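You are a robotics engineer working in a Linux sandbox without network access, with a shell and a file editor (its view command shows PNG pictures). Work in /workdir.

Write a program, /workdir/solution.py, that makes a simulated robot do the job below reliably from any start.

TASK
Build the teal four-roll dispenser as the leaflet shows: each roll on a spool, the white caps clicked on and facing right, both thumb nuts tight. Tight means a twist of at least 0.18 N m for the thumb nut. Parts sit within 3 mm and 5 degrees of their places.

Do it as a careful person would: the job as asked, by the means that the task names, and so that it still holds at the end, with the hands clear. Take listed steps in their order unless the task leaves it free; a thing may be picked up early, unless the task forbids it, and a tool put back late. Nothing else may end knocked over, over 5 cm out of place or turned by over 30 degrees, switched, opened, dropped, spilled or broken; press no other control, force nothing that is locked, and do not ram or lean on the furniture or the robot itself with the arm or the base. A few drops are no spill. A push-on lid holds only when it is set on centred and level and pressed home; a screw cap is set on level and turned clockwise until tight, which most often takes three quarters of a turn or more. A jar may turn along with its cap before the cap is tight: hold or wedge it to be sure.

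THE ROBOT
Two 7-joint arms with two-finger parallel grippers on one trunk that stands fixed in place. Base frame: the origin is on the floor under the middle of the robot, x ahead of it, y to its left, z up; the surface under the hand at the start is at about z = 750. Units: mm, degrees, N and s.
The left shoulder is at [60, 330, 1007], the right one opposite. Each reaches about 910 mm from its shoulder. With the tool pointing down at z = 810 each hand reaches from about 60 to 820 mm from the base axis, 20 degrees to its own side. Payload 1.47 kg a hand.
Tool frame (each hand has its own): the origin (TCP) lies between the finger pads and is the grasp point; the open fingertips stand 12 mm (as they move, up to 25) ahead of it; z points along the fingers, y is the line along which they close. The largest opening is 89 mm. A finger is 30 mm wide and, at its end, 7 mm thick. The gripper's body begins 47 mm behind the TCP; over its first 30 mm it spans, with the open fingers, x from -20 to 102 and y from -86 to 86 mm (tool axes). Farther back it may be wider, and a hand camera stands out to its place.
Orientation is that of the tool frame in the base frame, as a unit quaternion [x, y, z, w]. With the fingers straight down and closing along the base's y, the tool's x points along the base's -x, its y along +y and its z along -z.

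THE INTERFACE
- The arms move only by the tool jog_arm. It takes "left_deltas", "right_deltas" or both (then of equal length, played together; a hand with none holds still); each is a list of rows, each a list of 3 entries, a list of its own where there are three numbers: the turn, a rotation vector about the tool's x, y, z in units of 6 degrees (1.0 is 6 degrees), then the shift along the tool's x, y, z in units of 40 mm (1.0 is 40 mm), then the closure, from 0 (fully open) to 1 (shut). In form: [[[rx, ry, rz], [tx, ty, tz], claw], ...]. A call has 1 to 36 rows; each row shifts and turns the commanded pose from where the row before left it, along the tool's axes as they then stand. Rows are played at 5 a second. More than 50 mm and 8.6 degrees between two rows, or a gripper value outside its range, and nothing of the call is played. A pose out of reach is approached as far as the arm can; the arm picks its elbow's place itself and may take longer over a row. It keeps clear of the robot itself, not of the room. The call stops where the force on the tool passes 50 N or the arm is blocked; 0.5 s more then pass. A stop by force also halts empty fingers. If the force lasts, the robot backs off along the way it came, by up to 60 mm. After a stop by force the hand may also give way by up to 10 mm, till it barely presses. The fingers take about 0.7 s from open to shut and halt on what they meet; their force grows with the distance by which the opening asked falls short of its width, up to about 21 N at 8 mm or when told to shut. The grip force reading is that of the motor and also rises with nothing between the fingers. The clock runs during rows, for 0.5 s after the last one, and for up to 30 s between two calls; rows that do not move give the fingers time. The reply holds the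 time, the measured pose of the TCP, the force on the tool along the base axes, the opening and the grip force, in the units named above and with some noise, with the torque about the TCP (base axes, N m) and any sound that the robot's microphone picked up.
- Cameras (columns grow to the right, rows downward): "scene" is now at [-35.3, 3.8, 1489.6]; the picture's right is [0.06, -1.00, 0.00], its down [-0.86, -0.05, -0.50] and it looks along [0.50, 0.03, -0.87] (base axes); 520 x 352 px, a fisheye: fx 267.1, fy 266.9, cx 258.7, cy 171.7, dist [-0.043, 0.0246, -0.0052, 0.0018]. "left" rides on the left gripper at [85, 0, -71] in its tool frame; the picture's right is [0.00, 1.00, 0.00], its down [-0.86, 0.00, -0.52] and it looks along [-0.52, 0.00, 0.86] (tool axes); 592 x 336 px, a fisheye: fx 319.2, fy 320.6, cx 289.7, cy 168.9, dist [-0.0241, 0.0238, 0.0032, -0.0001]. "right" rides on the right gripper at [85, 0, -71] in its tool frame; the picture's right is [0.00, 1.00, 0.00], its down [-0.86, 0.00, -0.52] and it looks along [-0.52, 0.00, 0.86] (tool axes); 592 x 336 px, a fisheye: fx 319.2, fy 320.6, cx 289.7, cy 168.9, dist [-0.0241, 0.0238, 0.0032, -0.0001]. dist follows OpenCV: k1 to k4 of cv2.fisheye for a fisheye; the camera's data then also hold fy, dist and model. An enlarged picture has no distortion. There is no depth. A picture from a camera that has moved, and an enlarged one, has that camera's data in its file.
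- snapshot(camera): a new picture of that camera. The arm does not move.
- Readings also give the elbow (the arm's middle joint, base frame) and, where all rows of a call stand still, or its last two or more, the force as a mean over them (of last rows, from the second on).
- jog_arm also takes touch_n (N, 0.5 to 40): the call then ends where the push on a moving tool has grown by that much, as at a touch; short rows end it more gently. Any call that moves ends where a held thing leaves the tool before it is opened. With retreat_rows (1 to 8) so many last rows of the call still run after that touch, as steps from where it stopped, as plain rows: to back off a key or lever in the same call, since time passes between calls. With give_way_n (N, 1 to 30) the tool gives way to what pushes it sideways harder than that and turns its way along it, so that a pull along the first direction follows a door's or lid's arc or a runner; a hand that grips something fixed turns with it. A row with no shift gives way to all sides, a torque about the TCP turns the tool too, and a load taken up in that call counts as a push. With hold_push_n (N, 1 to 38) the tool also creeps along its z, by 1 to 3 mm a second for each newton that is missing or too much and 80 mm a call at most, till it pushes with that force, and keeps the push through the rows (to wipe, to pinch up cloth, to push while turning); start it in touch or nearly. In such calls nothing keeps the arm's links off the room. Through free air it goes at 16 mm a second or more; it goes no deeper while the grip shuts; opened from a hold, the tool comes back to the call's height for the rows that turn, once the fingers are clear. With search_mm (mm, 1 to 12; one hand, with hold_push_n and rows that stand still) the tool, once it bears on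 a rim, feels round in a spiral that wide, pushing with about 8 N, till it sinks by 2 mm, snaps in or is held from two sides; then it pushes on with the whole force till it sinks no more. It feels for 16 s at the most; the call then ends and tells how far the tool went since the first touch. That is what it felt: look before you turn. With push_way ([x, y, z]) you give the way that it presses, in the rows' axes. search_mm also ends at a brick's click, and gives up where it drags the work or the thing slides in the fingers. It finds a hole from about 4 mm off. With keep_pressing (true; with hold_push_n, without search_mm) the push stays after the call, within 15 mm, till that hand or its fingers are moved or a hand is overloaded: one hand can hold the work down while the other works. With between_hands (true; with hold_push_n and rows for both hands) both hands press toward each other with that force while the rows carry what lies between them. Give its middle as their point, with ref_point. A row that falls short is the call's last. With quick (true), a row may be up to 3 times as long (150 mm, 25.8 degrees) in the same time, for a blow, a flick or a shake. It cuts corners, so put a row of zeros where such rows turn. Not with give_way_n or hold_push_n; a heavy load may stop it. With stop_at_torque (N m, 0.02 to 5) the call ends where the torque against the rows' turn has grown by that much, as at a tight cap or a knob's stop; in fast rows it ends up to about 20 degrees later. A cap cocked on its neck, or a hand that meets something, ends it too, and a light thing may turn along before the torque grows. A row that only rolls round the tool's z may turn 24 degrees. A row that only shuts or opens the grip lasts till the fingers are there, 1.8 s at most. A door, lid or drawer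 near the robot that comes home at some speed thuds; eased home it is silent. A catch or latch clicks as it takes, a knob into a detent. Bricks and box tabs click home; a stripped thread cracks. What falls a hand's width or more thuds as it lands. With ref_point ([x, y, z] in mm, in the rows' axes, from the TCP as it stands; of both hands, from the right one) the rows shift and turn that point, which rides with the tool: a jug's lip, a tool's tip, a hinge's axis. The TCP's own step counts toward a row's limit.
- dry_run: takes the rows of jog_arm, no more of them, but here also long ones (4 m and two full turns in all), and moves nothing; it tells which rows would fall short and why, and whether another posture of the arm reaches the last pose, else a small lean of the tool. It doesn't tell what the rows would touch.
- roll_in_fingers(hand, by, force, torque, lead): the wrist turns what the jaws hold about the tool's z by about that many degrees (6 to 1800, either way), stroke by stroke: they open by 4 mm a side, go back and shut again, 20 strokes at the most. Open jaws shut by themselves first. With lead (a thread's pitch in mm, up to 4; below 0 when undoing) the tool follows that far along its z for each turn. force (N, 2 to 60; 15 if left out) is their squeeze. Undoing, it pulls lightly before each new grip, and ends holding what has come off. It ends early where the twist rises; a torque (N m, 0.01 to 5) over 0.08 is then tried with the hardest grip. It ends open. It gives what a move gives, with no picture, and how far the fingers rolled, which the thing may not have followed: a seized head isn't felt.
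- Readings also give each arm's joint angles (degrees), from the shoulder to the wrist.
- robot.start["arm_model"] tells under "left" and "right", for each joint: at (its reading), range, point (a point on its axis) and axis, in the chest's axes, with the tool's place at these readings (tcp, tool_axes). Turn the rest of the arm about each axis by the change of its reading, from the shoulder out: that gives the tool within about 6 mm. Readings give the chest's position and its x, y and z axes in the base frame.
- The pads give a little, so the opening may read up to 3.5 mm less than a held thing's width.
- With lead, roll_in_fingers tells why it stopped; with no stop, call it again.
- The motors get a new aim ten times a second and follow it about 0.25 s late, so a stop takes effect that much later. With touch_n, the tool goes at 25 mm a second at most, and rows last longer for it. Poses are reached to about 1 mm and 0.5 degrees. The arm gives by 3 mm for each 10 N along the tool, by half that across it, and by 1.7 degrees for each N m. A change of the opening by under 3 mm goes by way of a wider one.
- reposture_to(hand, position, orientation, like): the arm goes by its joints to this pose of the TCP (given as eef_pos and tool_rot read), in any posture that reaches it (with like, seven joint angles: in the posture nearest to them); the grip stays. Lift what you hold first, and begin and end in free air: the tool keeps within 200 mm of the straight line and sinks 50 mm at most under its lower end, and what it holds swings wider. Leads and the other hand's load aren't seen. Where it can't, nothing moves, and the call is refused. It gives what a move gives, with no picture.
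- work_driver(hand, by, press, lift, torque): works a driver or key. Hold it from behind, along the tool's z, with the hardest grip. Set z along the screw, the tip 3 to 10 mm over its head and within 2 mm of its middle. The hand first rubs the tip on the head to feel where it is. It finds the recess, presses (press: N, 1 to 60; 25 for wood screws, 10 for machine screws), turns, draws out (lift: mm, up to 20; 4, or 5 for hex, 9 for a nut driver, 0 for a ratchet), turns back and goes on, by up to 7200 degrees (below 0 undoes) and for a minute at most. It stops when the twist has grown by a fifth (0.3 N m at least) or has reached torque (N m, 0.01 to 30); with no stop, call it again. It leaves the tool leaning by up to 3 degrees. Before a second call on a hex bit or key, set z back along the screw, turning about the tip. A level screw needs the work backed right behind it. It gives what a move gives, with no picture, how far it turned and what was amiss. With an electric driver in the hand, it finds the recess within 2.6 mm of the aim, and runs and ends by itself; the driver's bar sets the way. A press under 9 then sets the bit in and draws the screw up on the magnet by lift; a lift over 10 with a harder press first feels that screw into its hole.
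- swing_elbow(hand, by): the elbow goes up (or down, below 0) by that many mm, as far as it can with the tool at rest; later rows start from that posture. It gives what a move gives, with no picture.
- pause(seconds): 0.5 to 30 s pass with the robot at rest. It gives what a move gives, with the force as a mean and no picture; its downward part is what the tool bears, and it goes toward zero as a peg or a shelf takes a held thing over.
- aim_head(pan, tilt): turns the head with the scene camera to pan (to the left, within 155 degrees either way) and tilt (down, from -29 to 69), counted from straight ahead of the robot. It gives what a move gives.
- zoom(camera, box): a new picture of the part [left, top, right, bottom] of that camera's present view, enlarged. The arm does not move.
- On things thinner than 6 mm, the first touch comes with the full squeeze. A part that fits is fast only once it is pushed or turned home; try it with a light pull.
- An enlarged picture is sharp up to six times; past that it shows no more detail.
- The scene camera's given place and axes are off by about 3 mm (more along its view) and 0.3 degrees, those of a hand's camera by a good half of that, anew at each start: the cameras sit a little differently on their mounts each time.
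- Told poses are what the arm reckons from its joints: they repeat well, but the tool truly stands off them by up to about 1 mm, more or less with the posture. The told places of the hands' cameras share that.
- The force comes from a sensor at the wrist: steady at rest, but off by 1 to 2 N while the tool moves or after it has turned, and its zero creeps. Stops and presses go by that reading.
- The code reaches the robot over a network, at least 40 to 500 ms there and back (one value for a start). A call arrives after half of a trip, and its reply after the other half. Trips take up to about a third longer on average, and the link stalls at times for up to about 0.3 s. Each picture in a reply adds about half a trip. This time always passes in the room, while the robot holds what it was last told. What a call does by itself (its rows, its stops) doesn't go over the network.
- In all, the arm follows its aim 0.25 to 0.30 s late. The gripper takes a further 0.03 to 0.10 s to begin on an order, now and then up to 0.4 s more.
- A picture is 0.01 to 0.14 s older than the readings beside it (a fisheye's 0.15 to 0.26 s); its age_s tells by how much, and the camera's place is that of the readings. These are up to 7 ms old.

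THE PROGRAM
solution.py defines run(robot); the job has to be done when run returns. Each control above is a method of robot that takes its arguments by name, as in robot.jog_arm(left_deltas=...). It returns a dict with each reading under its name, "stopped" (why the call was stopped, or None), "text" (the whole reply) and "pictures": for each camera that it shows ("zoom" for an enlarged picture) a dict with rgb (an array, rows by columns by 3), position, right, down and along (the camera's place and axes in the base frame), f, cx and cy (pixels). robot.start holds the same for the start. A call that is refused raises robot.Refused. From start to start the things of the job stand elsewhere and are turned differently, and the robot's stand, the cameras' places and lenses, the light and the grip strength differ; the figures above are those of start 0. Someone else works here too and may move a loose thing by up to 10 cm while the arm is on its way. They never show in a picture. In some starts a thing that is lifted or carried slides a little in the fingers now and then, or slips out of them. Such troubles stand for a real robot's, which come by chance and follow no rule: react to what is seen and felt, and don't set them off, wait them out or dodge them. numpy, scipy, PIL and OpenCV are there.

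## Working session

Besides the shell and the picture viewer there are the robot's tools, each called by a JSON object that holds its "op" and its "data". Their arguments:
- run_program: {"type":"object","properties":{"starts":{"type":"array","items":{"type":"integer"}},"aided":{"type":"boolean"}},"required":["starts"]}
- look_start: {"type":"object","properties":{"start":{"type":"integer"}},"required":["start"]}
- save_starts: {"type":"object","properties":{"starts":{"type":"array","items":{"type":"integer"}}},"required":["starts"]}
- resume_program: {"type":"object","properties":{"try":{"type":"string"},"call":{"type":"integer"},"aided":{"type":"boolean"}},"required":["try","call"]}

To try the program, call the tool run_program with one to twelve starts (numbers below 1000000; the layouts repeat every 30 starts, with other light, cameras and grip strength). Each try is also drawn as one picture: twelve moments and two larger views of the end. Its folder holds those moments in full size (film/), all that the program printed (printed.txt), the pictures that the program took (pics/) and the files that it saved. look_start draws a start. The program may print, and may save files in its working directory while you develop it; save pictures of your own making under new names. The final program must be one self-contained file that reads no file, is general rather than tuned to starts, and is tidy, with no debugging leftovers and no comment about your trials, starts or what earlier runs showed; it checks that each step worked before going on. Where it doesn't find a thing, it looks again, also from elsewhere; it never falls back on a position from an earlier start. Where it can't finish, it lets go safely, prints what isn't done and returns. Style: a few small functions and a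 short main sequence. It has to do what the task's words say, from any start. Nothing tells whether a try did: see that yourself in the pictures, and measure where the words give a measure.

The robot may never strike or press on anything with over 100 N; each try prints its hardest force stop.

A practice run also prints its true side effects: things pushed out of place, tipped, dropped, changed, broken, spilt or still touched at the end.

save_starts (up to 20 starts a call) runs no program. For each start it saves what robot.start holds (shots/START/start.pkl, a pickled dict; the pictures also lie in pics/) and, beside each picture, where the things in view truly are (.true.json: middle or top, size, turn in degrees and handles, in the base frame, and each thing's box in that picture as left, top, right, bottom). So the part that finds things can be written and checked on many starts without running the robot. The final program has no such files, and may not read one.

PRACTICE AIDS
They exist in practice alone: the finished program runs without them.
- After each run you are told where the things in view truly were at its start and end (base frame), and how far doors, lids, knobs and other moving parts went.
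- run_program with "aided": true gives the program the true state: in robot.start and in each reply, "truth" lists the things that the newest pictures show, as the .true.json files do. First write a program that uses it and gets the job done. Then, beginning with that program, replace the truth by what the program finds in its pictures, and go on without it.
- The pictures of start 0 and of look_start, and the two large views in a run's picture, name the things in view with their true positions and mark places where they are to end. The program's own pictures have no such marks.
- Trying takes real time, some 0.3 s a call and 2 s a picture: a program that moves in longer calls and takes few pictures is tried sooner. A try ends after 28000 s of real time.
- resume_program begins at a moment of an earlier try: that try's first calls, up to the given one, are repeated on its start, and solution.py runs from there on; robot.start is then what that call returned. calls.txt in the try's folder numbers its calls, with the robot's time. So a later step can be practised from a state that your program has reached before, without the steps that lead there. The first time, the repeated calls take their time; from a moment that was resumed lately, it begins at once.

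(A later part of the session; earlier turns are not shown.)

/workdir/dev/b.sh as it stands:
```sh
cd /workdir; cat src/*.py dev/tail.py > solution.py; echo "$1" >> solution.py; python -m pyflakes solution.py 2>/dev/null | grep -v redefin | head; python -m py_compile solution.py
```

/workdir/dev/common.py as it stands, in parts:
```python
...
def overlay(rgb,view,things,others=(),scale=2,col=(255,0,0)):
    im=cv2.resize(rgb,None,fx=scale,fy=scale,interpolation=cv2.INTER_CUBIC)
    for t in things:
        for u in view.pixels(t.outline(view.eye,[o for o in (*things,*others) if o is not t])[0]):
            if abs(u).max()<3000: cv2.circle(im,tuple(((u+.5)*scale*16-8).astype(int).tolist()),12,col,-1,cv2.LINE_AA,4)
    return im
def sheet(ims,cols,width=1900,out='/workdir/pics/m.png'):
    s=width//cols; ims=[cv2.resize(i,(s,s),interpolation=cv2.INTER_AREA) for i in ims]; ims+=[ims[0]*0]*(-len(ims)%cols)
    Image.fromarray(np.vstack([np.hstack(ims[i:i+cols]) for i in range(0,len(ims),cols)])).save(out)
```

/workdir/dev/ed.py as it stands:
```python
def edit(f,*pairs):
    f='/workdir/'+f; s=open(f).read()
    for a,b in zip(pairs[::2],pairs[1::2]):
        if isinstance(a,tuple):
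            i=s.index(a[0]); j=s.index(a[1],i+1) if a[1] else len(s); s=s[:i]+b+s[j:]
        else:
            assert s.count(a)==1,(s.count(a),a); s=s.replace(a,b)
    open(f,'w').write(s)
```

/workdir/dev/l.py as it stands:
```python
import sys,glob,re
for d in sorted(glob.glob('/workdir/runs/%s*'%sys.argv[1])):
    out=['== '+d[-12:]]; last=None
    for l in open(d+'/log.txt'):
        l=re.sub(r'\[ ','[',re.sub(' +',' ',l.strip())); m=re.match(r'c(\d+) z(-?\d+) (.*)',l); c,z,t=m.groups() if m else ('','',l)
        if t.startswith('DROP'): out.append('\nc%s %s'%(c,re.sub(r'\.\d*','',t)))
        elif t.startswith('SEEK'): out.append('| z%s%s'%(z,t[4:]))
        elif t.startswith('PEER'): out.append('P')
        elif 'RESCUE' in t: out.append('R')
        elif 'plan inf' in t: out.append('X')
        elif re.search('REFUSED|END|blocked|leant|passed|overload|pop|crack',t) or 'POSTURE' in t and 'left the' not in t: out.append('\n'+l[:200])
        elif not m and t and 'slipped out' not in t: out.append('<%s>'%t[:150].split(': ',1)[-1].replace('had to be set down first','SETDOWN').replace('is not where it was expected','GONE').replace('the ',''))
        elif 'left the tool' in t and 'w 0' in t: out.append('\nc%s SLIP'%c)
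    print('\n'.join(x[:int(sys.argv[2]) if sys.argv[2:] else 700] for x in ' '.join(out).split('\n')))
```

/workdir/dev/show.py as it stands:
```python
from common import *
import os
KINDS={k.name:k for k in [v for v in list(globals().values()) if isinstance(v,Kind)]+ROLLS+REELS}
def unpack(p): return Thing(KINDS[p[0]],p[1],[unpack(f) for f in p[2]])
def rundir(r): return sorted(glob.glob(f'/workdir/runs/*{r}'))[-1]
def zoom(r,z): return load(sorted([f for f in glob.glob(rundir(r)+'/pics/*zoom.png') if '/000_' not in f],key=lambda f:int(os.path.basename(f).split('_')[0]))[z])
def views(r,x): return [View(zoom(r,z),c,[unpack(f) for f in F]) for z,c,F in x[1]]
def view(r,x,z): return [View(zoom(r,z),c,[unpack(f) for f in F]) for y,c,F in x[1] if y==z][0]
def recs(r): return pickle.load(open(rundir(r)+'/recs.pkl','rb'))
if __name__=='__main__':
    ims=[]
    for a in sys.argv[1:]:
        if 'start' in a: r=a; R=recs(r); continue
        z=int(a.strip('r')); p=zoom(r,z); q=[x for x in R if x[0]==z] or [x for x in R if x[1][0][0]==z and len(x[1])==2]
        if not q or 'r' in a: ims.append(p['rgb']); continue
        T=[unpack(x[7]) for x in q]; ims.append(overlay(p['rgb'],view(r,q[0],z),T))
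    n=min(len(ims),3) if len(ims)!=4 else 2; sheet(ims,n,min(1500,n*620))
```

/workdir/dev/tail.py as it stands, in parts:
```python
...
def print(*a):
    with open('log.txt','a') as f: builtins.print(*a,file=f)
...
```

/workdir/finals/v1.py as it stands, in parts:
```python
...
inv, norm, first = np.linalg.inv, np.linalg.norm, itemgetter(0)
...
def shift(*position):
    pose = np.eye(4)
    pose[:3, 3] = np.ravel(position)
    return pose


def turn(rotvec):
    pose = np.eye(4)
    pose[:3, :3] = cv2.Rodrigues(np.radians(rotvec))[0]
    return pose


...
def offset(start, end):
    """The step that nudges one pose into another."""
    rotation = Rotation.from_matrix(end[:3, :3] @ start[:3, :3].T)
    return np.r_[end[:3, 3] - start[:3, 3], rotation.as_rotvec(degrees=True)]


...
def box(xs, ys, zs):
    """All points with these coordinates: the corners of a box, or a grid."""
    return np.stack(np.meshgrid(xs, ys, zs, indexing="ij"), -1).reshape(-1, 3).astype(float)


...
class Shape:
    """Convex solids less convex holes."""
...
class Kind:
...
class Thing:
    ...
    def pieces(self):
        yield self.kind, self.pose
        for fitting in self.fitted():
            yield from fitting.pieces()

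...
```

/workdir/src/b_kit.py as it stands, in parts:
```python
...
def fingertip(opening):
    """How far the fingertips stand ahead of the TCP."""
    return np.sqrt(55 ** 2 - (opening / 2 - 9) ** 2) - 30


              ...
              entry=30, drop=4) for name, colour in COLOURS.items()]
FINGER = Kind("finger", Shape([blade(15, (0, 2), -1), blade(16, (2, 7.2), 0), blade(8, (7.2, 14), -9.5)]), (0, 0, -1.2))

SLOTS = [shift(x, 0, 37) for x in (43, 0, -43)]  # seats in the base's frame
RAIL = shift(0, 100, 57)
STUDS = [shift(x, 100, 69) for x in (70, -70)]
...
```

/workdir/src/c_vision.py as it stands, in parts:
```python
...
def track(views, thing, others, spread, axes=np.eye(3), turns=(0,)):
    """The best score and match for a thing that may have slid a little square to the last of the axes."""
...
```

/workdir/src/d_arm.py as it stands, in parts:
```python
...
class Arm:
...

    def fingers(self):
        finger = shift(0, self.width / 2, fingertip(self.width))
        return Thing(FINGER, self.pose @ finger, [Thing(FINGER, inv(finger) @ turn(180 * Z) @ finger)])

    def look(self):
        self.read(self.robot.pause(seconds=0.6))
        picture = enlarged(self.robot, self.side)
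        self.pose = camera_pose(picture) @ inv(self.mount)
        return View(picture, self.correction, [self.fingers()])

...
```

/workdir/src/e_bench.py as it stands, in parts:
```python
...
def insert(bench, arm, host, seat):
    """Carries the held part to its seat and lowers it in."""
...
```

```bash
cd /workdir && python dev/l.py 042 170; grep -h "roll_" runs/042*/log.txt | cut -c1-220
```

```text
== /042_start10 <The dispenser is built.> 
c625 z82 END t=1338 cpu=109
== /042_start13 R R R R <support SETDOWN> | z22 support 0.73 [708 -37 782] t0 <The dispenser is built.> 
c673 z90 END t=1282 cpu=135
== /042_start15 <spool rack GONE> | z39 spool 0.80 [647 175 769] t0 spool rack 0.22 [604 133 749] t0 MISSING spool rack | z41 spool rack 0.62 [534 133 750] t0 <spool rack
c738 z101 END t=1473 cpu=161
== /042_start19 <The dispenser is built.> 
c627 z82 END t=1254 cpu=108
== s/042_start5 <The dispenser is built.> 
c648 z87 END t=1294 cpu=114
== s/042_start7 <The dispenser is built.> 
c629 z83 END t=1268 cpu=112
```

```bash
cd /workdir && grep -h " roll by" runs/042*/log.txt | cut -c1-230; sed -n '/STEP making the orange/,/STEP hanging the orange/p' runs/042_start15/log.txt | cut -c1-170
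```

```text
c186 z26    roll by=1200 torque=0.22 [605.5  -8.8 840.9] F [ 1.1 -0.7 -0.9] w 36.4 fingers rolled: 950.0 strokes: 6
c187 z26    roll by=1200 torque=0.22 [605.5  -8.5 839.4] F [ 1.5 -1.  -0.6] w 37.2 fingers rolled: 910.0 strokes: 6
c188 z26    roll by=1200 torque=0.22 [605.2  -8.4 839.3] F [-0.6  0.   0.4] w 37.2 fingers rolled: 324.0 strokes: 4 stopped: the twist at the wrist rose to the torque asked for
c223 z31    roll by=1200 torque=0.22 [464.3  -8.8 840.1] F [ 2.9 -1.6 -1.4] w 37.2 fingers rolled: 1040.0 strokes: 7
c224 z31    roll by=1200 torque=0.22 [464.9  -8.4 838.2] F [ 3.1 -1.5 -1.7] w 37.2 fingers rolled: 900.0 strokes: 6
c225 z31    roll by=1200 torque=0.22 [465.   -8.8 838.2] F [-0.3  0.1  0.1] w 37.2 fingers rolled: 247.0 strokes: 4 stopped: the twist at the wrist rose to the torque asked for
c230 z33    roll by=1200 torque=0.22 [604.3  -8.4 840.2] F [ 0.1  0.1 -0.1] w 37.2 fingers rolled: 950.0 strokes: 6
c231 z33    roll by=1200 torque=0.22 [604.7  -8.1 837. ] F [0.  0.3 0.1] w 37.2 fingers rolled: 910.0 strokes: 6
c232 z33    roll by=1200 torque=0.22 [604.2  -9.1 835.9] F [0.1 0.8 0.4] w 37.2 fingers rolled: 325.0 strokes: 4 stopped: the twist at the wrist rose to the torque asked for
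c264 z38    roll by=1200 torque=0.22 [463.6  -9.7 839.8] F [-0.3 -0.4  0. ] w 38.5 fingers rolled: 1040.0 strokes: 7
c265 z38    roll by=1200 torque=0.22 [463.7  -9.2 837.2] F [ 0.  -0.4 -0.4] w 37.2 fingers rolled: 900.0 strokes: 6
c266 z38    roll by=1200 torque=0.22 [463.1 -10.5 835.6] F [-0.1  0.   0.4] w 37.2 fingers rolled: 248.0 strokes: 4 stopped: the twist at the wrist rose to the torque asked for
c185 z26    roll by=1200 torque=0.22 [605.   -8.4 839.7] F [-1.3 -0.1  0.2] w 36.4 fingers rolled: 920.0 strokes: 6
c186 z26    roll by=1200 torque=0.22 [605.5  -8.7 837.5] F [-1.8 -0.6  0. ] w 37.1 fingers rolled: 910.0 strokes: 6
c187 z26    roll by=1200 torque=0.22 [605.   -8.4 835.6] F [1.  0.2 0.5] w 37.1 fingers rolled: 322.0 strokes: 4 stopped: the twist at the wrist rose to the torque asked for
c222 z31    roll by=1200 torque=0.22 [464.6  -9.  840.3] F [-3.  -0.9 -0.2] w 36.4 fingers rolled: 950.0 strokes: 6
c223 z31    roll by=1200 torque=0.22 [465.4  -9.1 836.8] F [-4.6 -1.2 -0.2] w 37.1 fingers rolled: 930.0 strokes: 6
c224 z31    roll by=1200 torque=0.22 [465.1  -8.3 835.3] F [ 0.9  0.  -0.2] w 36.0 fingers rolled: 296.0 strokes: 4 stopped: the twist at the wrist rose to the torque asked for
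c189 z26    roll by=1200 torque=0.22 [604.6  -8.6 839.1] F [-0.2 -0.1 -0.5] w 37.1 fingers rolled: 950.0 strokes: 6
c190 z26    roll by=1200 torque=0.22 [604.8  -9.2 837.9] F [-0.3  0.1 -0.3] w 36.5 fingers rolled: 910.0 strokes: 6
c191 z26    roll by=1200 torque=0.22 [604.2  -9.3 837.1] F [ 0.2 -0.2  0.2] w 37.8 fingers rolled: 324.0 strokes: 4 stopped: the twist at the wrist rose to the torque asked for
c226 z31    roll by=1200 torque=0.22 [464.8  -8.5 839.7] F [-0.5  0.4 -0.6] w 37.1 fingers rolled: 1040.0 strokes: 7
c227 z31    roll by=1200 torque=0.22 [464.4  -8.5 837.4] F [-0.2  0.3 -0.6] w 37.8 fingers rolled: 1080.0 strokes: 7
c228 z31    roll by=1200 torque=0.22 [464.2  -8.6 837.7] F [ 0.1 -0.2  0.2] w 37.8 fingers rolled: 55.0 strokes: 2 stopped: the twist at the wrist rose to the torque asked for
c187 z27    roll by=1200 torque=0.22 [604.9  -8.1 840.9] F [0.2 0.2 0.2] w 38.4 fingers rolled: 950.0 strokes: 6
c188 z27    roll by=1200 torque=0.22 [604.7  -7.3 837.8] F [0.  0.2 0.1] w 37.2 fingers rolled: 910.0 strokes: 6
c189 z27    roll by=1200 torque=0.22 [605.1  -7.7 835.8] F [0.1 0.2 0.2] w 37.2 fingers rolled: 324.0 strokes: 4 stopped: the twist at the wrist rose to the torque asked for
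c222 z32    roll by=1200 torque=0.22 [464.9  -8.7 839.5] F [ 0.2 -0.3 -0.2] w 36.0 fingers rolled: 920.0 strokes: 6
c223 z32    roll by=1200 torque=0.22 [464.6  -8.6 836.4] F [ 0.1 -0.1  0. ] w 36.0 fingers rolled: 930.0 strokes: 6
c224 z32    roll by=1200 torque=0.22 [464.9  -8.2 835.4] F [ 0.2 -0.2  0.3] w 36.0 fingers rolled: 324.0 strokes: 4 stopped: the twist at the wrist rose to the torque asked for
c186 z26    roll by=1200 torque=0.22 [604.6  -9.1 840.4] F [-0.2 -0.8 -1.3] w 36.1 fingers rolled: 950.0 strokes: 6
c187 z26    roll by=1200 torque=0.22 [604.4  -8.5 838.5] F [-0.4 -1.  -1.3] w 36.3 fingers rolled: 910.0 strokes: 6
c188 z26    roll by=1200 torque=0.22 [605.   -8.5 837.8] F [0.2 0.4 0.5] w 37.2 fingers rolled: 324.0 strokes: 4 stopped: the twist at the wrist rose to the torque asked for
c220 z31    roll by=1200 torque=0.22 [464.7  -7.  840.4] F [-1.3 -2.5 -4. ] w 36.3 fingers rolled: 1120.0 strokes: 7
c221 z31    roll by=1200 torque=0.22 [464.2  -6.7 838.7] F [-1.3 -2.3 -4. ] w 37.2 fingers rolled: 900.0 strokes: 6
c222 z31    roll by=1200 torque=0.22 [464.1  -7.1 838.4] F [-1.  -1.5 -2.4] w 36.3 fingers rolled: 147.0 strokes: 3 stopped: the twist at the wrist rose to the torque asked for
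c227 z32 STEP making the orange reel t=656 cpu=56
c231 z33   plan 15.7 left spool [642.9 171.8 793.3] z [-0. -0. -1.] cam [ 0.9 -0.5 -0. ] w 36.4 
c237 z34   see spool 0.78 [648.4 173.8 770.6] t0.1 moved [ 5.8  2.4 -5.5] ERR [-0.6 -1.2  0.3] t0
c237 z34   plan 16.0 left spool [648.4 173.8 787.8] z [-0. -0. -1.] cam [-0.1 -1.   0. ] w 36.4 
c240 z35   see spool 0.69 [648.  174.8 769.9] t0.3 moved [-0.4  0.9 -0.7] ERR [-1.  -0.2 -0.4] t0
c240 z35   plan 15.5 left spool [648.  174.7 787.1] z [ 0.  0. -1.] cam [-0. -1. -0.] w 36.4 
c242 z35    jog_ touch_n=8 [648.2 174.8 787.3] F [0.2 0.1 0.1] w 47.9
c244 z35    jog_ touch_n=6 [647.4 175.3 812.5] F [-0.1  0.  -0.3] w 35.7
c248 z36   see spool 0.74 [637.6 131.8 810.9] t0.5 moved [-0.3  0.2  0.1] ERR [-0.4 -1.2 -0.4] t1
c248 z36   see spool rack 0.34 [534.4 131.8 750.1] t0.0 moved [ 0.3 -0.   0.1] 
making the orange reel: the spool rack is not where it was expected
c250 z36    jog_ touch_n=4 [648.2 174.9 787.6] F [0.2 0.1 0.6] w 35.7
c265 z39 SEEK spool 0.80 [647 175 769] t0  spool rack 0.22 [604 133 749] t0  MISSING spool rack
c273 z41 SEEK spool rack 0.62 [534 133 750] t0 
c273 z41   plan 17.2 left spool [646.9 175.  786.1] z [-0.  0. -1.] cam [-0.2 -1.  -0. ] w 36.4 
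c278 z42   see spool 0.73 [647.  174.7 769.9] t0.5 moved [ 0.1 -0.3  1. ] ERR [-1.  -0.2 -0.4] t0
c278 z42   plan 17.5 left spool [647.  174.6 787.1] z [-0.  0. -1.] cam [ 0.1 -1.  -0. ] w 36.4 
c280 z42    jog_ touch_n=8 [647.  174.5 787.5] F [0.1 0.1 0.2] w 49.0
c282 z42    jog_ touch_n=6 [646.8 174.7 812.6] F [-0.2 -0.1 -0.2] w 34.0
c287 z43   see spool 0.78 [637.3 131.8 811.1] t0.3 moved [-0.5  0.3  0.1] ERR [-0.7 -1.2 -0.2] t0
c287 z43   see spool rack 0.36 [534.5 132.8 750.2] t0.2 moved [ 0.5 -0.  -0.1] 
making the orange reel: the spool rack is not where it was expected
c289 z43    jog_ touch_n=4 [647.3 174.6 787.6] F [-0.2 -0.2  0.9] w 34.0
c306 z46 SEEK spool 0.78 [646 175 771] t0  spool rack 0.24 [605 132 751] t0  MISSING spool rack
c316 z48 SEEK spool rack 0.60 [534 133 749] t0 
c316 z48   plan 18.6 left spool [646.5 174.4 788.7] z [-0.  0. -1.] cam [-0.2 -1.  -0. ] w 36.4 
c322 z49   see spool 0.72 [646.  175.3 769.5] t0.3 moved [-0.4  0.8 -1.9] ERR [-1.   0.3 -0.8] t0
c322 z49   plan 18.7 left spool [646.  175.3 786.7] z [ 0.  0. -1.] cam [-0.4 -0.9 -0. ] w 36.4 
c324 z49    jog_ touch_n=8 [646.1 175.  787. ] F [0. 0. 0.] w 48.3
c326 z49    jog_ touch_n=6 [645.9 175.2 812.2] F [ 0.2  0.  -0.3] w 35.7
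c330 z50   see spool 0.78 [637.6 132.  809.9] t0.7 moved [-0.3  0.4  0.2] ERR [-1.5 -1.1 -0.4] t1
c330 z50   see spool rack 0.64 [533.6 132.  749.4] t0.2 moved [-0.4 -0.6  0.4] 
c330 z50   target [639.1 131.5 792.5]
c332 z50    jog_ touch_n=4 [639.8 131.8 793.2] F [ 0.9 -0.2  0.4] w 35.7 row 11: touch
c336 z51   see spool rack 0.63 [533.9 132.1 749.3] t0.2 moved [ 0.3  0.1 -0. ] 
c336 z51   see spool 0.85 [638.5 131.4 775.7] t0.2 moved [-0.2 -0.7  0.4] ERR [-0.5 -0.5 -0.6] t0
c336 z51   plan 16.6 left orange roll [672.5  64.  774.1] z [ 0. -0. -1.] cam [ 0.2 -1.   0. ] w 58 
c340 z52   see orange roll 0.79 [671.7  64.4 759.6] t0.4 moved [-0.8  0.5  0.2] ERR [-1.3 -0.6  0.6] t0
c340 z52   plan 17.9 left orange roll [671.7  64.3 774.3] z [-0.  0. -1.] cam [-0.1 -1.  -0. ] w 58 
c342 z52    jog_ touch_n=8 [671.9  64.2 774.3] F [ 0.   0.  -0.1] w 70.0
c344 z52    jog_ touch_n=6 [671.3  64.4 799.2] F [ 0.   0.  -0.5] w 58.1
c349 z53   see orange roll 0.87 [639.6 131.3 810.1] t0.6 moved [0.8 0.1 0.1] ERR [-0.4  0.3  0.1] t1
c349 z53   see spool 0.78 [639.5 132.6 775.4] t0.2 moved [1.  1.2 0.1] ERR [ 0.5  0.6 -0.9] t0
c349 z53   target [638.5 132.4 789.7]
c351 z53    jog_ touch_n=4 [639.1 132.1 809.8] F [ 0.3 -0.1  0.4] w 58.1 row 8: touch
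c352 z53    jog_ hold_push_n=5 [639.6 131.9 808.9] F [-0.2  0.2  4.9] w 58.1
c353 z53    jog_ hold_push_n=5 search_mm=3 [638.1 131.9 790.1] F [-0.6  0.4  1.3] w 58.1 the left went: [-1.7, -0.2, -18.5] row 8: sank
c357 z54   see orange roll 0.95 [639.7 131.7 775.3] t0.3 moved [ 0.2 -0.9  0.5] ERR [-0.3 -0.3  0.3] t0
c357 z54   plan 19.0 left cap [322.6 -27.6 785.8] z [ 0. -0. -1.] cam [ 0. -1.  0.] w 48 
c365 z55   see cap 0.82 [322.  -27.2 767.1] t0.1 moved [-0.9  0.7  0.2] ERR [-1.  -0.2  0.6] t0
c365 z55   plan 18.9 left cap [322.  -27.3 786. ] z [ 0.  0. -1.] cam [-0.  1.  0.] w 48 
c368 z56   see cap 0.86 [323.6 -27.2 766.9] t2.8 moved [ 1.6  0.  -0.2] ERR [ 0.6 -0.3  0.4] t0
c368 z56   plan 18.2 left cap [324.  -26.4 785.8] z [-0. -0. -1.] cam [-0.  1. -0.] w 48 
c370 z56    jog_ touch_n=8 [324.3 -25.9 785.5] F [0.2 0.1 0. ] w 59.8
c372 z56    jog_ touch_n=6 [324.5 -25.9 811.2] F [ 0.  -0.1 -0.2] w 47.9
c380 z57   see cap 0.75 [640.3 131.2 821.8] t3.2 moved [-0.1  0.4  0.2] ERR [ 0.3 -0.8 -0.7] t4
c380 z57   see orange roll 0.88 [640.4 131.2 775. ] t0.2 moved [ 0.7 -0.5  0.1] ERR [ 0.4 -0.8 -0. ] t0
c380 z57   target [641.  132.2 805.9]
c382 z57    jog_ touch_n=4 [641.4 132.9 809.6] F [0.1 0.1 0.8] w 47.9 row 13: touch
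c386 z58   see cap 0.85 [641.  132.  788.7] t0.6 moved [0.6 0.8 1.8] ERR [1.  0.  0.2] t0
c389 z58    jog_ touch_n=8 [641.  132.  817.7] F [-0.1 -0.1 -0.1] w 14.3
c390 z58    jog_ hold_push_n=20 [642.2 131.7 814.4] F [-8.5  2.  19.9] w 14.3 heard: snap
c391 z58    jog_ [641.3 131.7 815.4] F [ 0.3 -0.3  0.5] w 14.3 row 3: the held thing left the tool
c395 z59   see cap 0.86 [640.7 131.6 787.6] t3.2 moved [-0.3 -0.4 -1.1] ERR [-0.3 -0.4  0.1] t0
c395 z59 STEP hanging the orange reel t=940 cpu=113
```

```bash
cd /workdir && python dev/show.py 042_start15 36 43 50
```

```text
(no output)
```

View /workdir/pics/m.png

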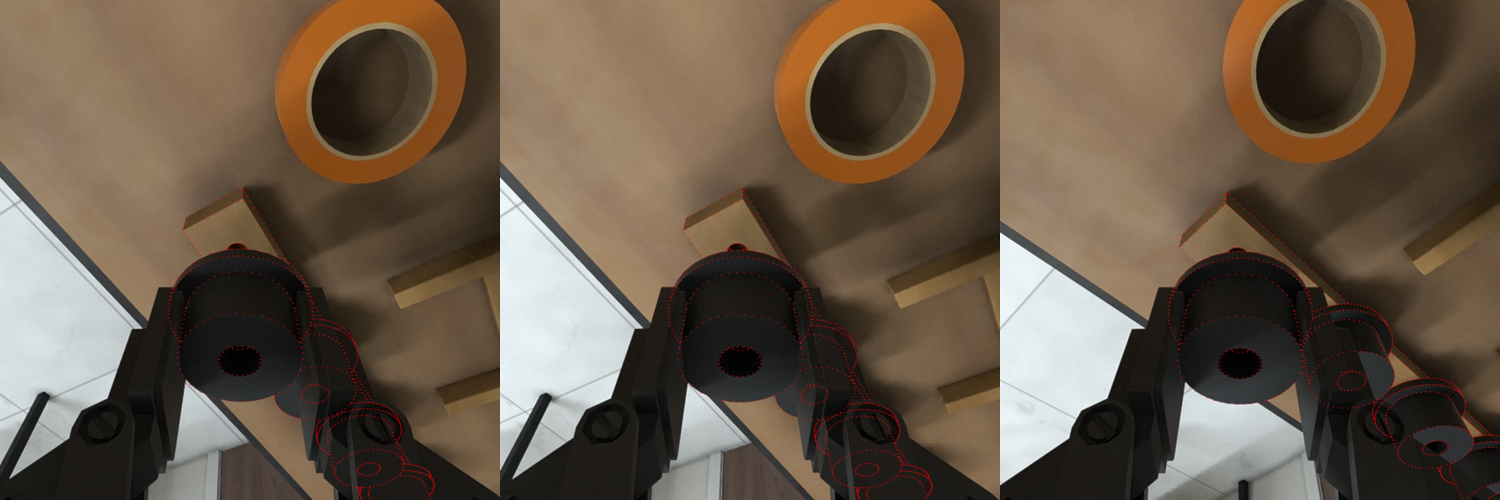

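```bash
cd /workdir && cat > /tmp/t.py <<'E'
import sys; sys.path.insert(0,'/workdir/dev')
from show import *
r='042_start15'; R=recs(r); ims=[]
L=Kind("knuckle", Shape([np.vstack([box((-12,12),(2,24),-39),box((-12,12),(2,45),-70)])]), (0,0,-1.2))
for z in (36,41,57,26):
    x=[x for x in R if x[0]==z][0]; v=view(r,x,z); F=v.foreground[0]
    ims.append(overlay((255*(zoom(r,z)['rgb']/255)**.6).astype(np.uint8),v,[F]+[Thing(L,p) for _,p in F.pieces()]))
sheet(ims,2,1300)
E
python /tmp/t.py
```

```text
(no output)
```

View /workdir/pics/m.png

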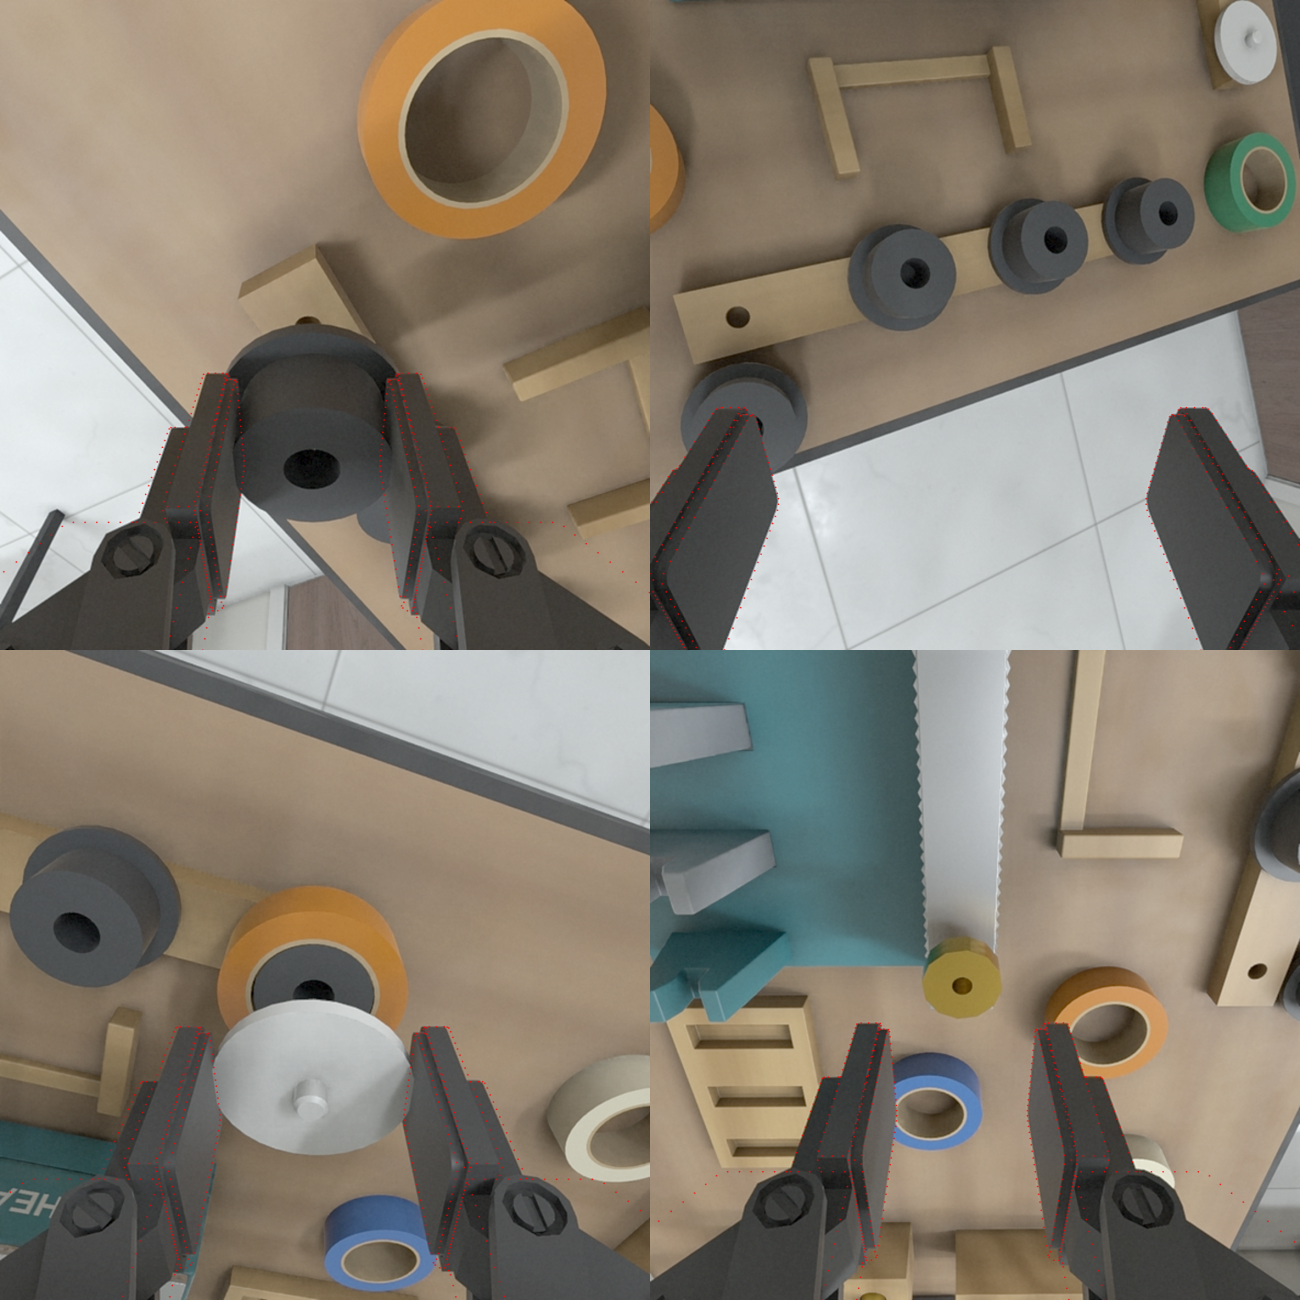

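```bash
cd /workdir && python - <<'E'
import sys; sys.path.insert(0,'dev')
from ed import edit
edit('src/b_kit.py','''(0, 0, -1.2))

SLOTS''','''(0, 0, -1.2))
KNUCKLE = Kind("knuckle", Shape([np.vstack([box((-12, 12), (2, 17), -39), box((-12, 12), (2, 35), -70)])]), FINGER.colour)

SLOTS''')
edit('src/d_arm.py','''    def fingers(self):
        finger = shift(0, self.width / 2, fingertip(self.width))
        return Thing(FINGER, self.pose @ finger, [Thing(FINGER, inv(finger) @ turn(180 * Z) @ finger)])
''','''    def both(self, kind):
        """The two fingers, or the two knuckles."""
        finger = shift(0, self.width / 2, fingertip(self.width))
        return Thing(kind, self.pose @ finger, [Thing(kind, inv(finger) @ turn(180 * Z) @ finger)])
''','[self.fingers()])','[self.both(KNUCKLE), self.both(FINGER)])')
E
awk 'length>120{print FILENAME": "FNR}' src/*.py
cat > /tmp/t.py <<'E'
import sys; sys.path.insert(0,'/workdir/dev')
from show import *
for r in ('042_start15','042_start13'):
  R=recs(r)
  for x in R:
    if x[2]!='track': continue
    V=views(r,x); t=unpack(x[3]); O=[unpack(o) for o in x[4]]
    for v in V:
        F=v.foreground[0] if v.foreground else t
        v.foreground=[*v.foreground,*[Thing(KNUCKLE,p) for _,p in F.pieces()]]
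    s,b=track(V,t,O,*x[5]); o=offset(x[7][1],b.pose)
    if abs(s-x[6])>.03 or norm(o[:3])>.3 or t.kind is FINGER: print(x[0],t.kind.name,'%.2f -> %.2f'%(x[6],s),o)
E
python /tmp/t.py
```

```text
src/b_kit.py: 146
0 finger 0.55 -> 0.64 [-0.01  0.02 -0.14  0.   -0.    0.  ]
0 finger 0.55 -> 0.64 [-0.03  0.04 -0.27  0.   -0.   -0.  ]
1 finger 0.52 -> 0.63 [-0.01  0.   -0.02 -0.    0.   -0.  ]
1 finger 0.53 -> 0.65 [-0.05  0.    0.03 -0.   -0.   -0.  ]
30 base 0.69 -> 0.78 [-0.02  0.06 -0.01 -0.   -0.01  0.02]
31 base 0.76 -> 0.80 [-0.    0.04 -0.07 -0.01 -0.01 -0.01]
36 spool rack 0.34 -> 0.83 [-0.02  0.11 -0.06  0.   -0.   -0.04]
43 spool rack 0.36 -> 0.83 [-0.04 -0.78  0.01 -0.    0.01  0.44]
50 spool rack 0.64 -> 0.82 [-0.01  0.   -0.02  0.    0.    0.  ]
51 spool rack 0.63 -> 0.78 [ 0.03  0.01  0.02  0.    0.   -0.01]
63 base 0.75 -> 0.78 [ 0.05  0.04  0.02  0.    0.   -0.  ]
87 base 0.62 -> 0.65 [-0.01 -0.05 -0.04  0.   -0.01 -0.03]
0 finger 0.50 -> 0.62 [-0.02 -0.02  0.08 -0.   -0.   -0.  ]
0 finger 0.49 -> 0.61 [-0.02  0.04 -0.16  0.   -0.    0.  ]
1 finger 0.42 -> 0.57 [-0.11 -0.01  0.14 -0.   -0.   -0.  ]
1 finger 0.44 -> 0.55 [ 0.03  0.   -0.02 -0.    0.   -0.  ]
24 base 0.67 -> 0.72 [-0.01 -0.04  0.01 -0.    0.   -0.05]
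25 base 0.61 -> 0.66 [-0.01 -0.01 -0.04 -0.    0.01 -0.01]
51 base 0.71 -> 0.74 [-0.04  0.02  0.03 -0.   -0.01 -0.01]
77 base 0.63 -> 0.69 [-0.08  0.05  0.05 -0.01  0.01 -0.04]
```

```bash
cd /workdir && python - <<'E'
import sys; sys.path.insert(0,'dev')
from ed import edit
edit('src/b_kit.py','''Shape([np.vstack([box((-12, 12), (2, 17), -39), box((-12, 12), (2, 35), -70)])])''','''Shape([[*box((-12, 12), (2, 17), -39), *box((-12, 12), (2, 35), -70)]])''')
E
awk 'length>120{print FILENAME": "FNR}' src/*.py; sh dev/b.sh "FAST=True; DROPS=('support','plate','nut','spool','roll','cap','reel'); PDROP=0.25" && python -c "import solution"
```

```text
(no output)
```

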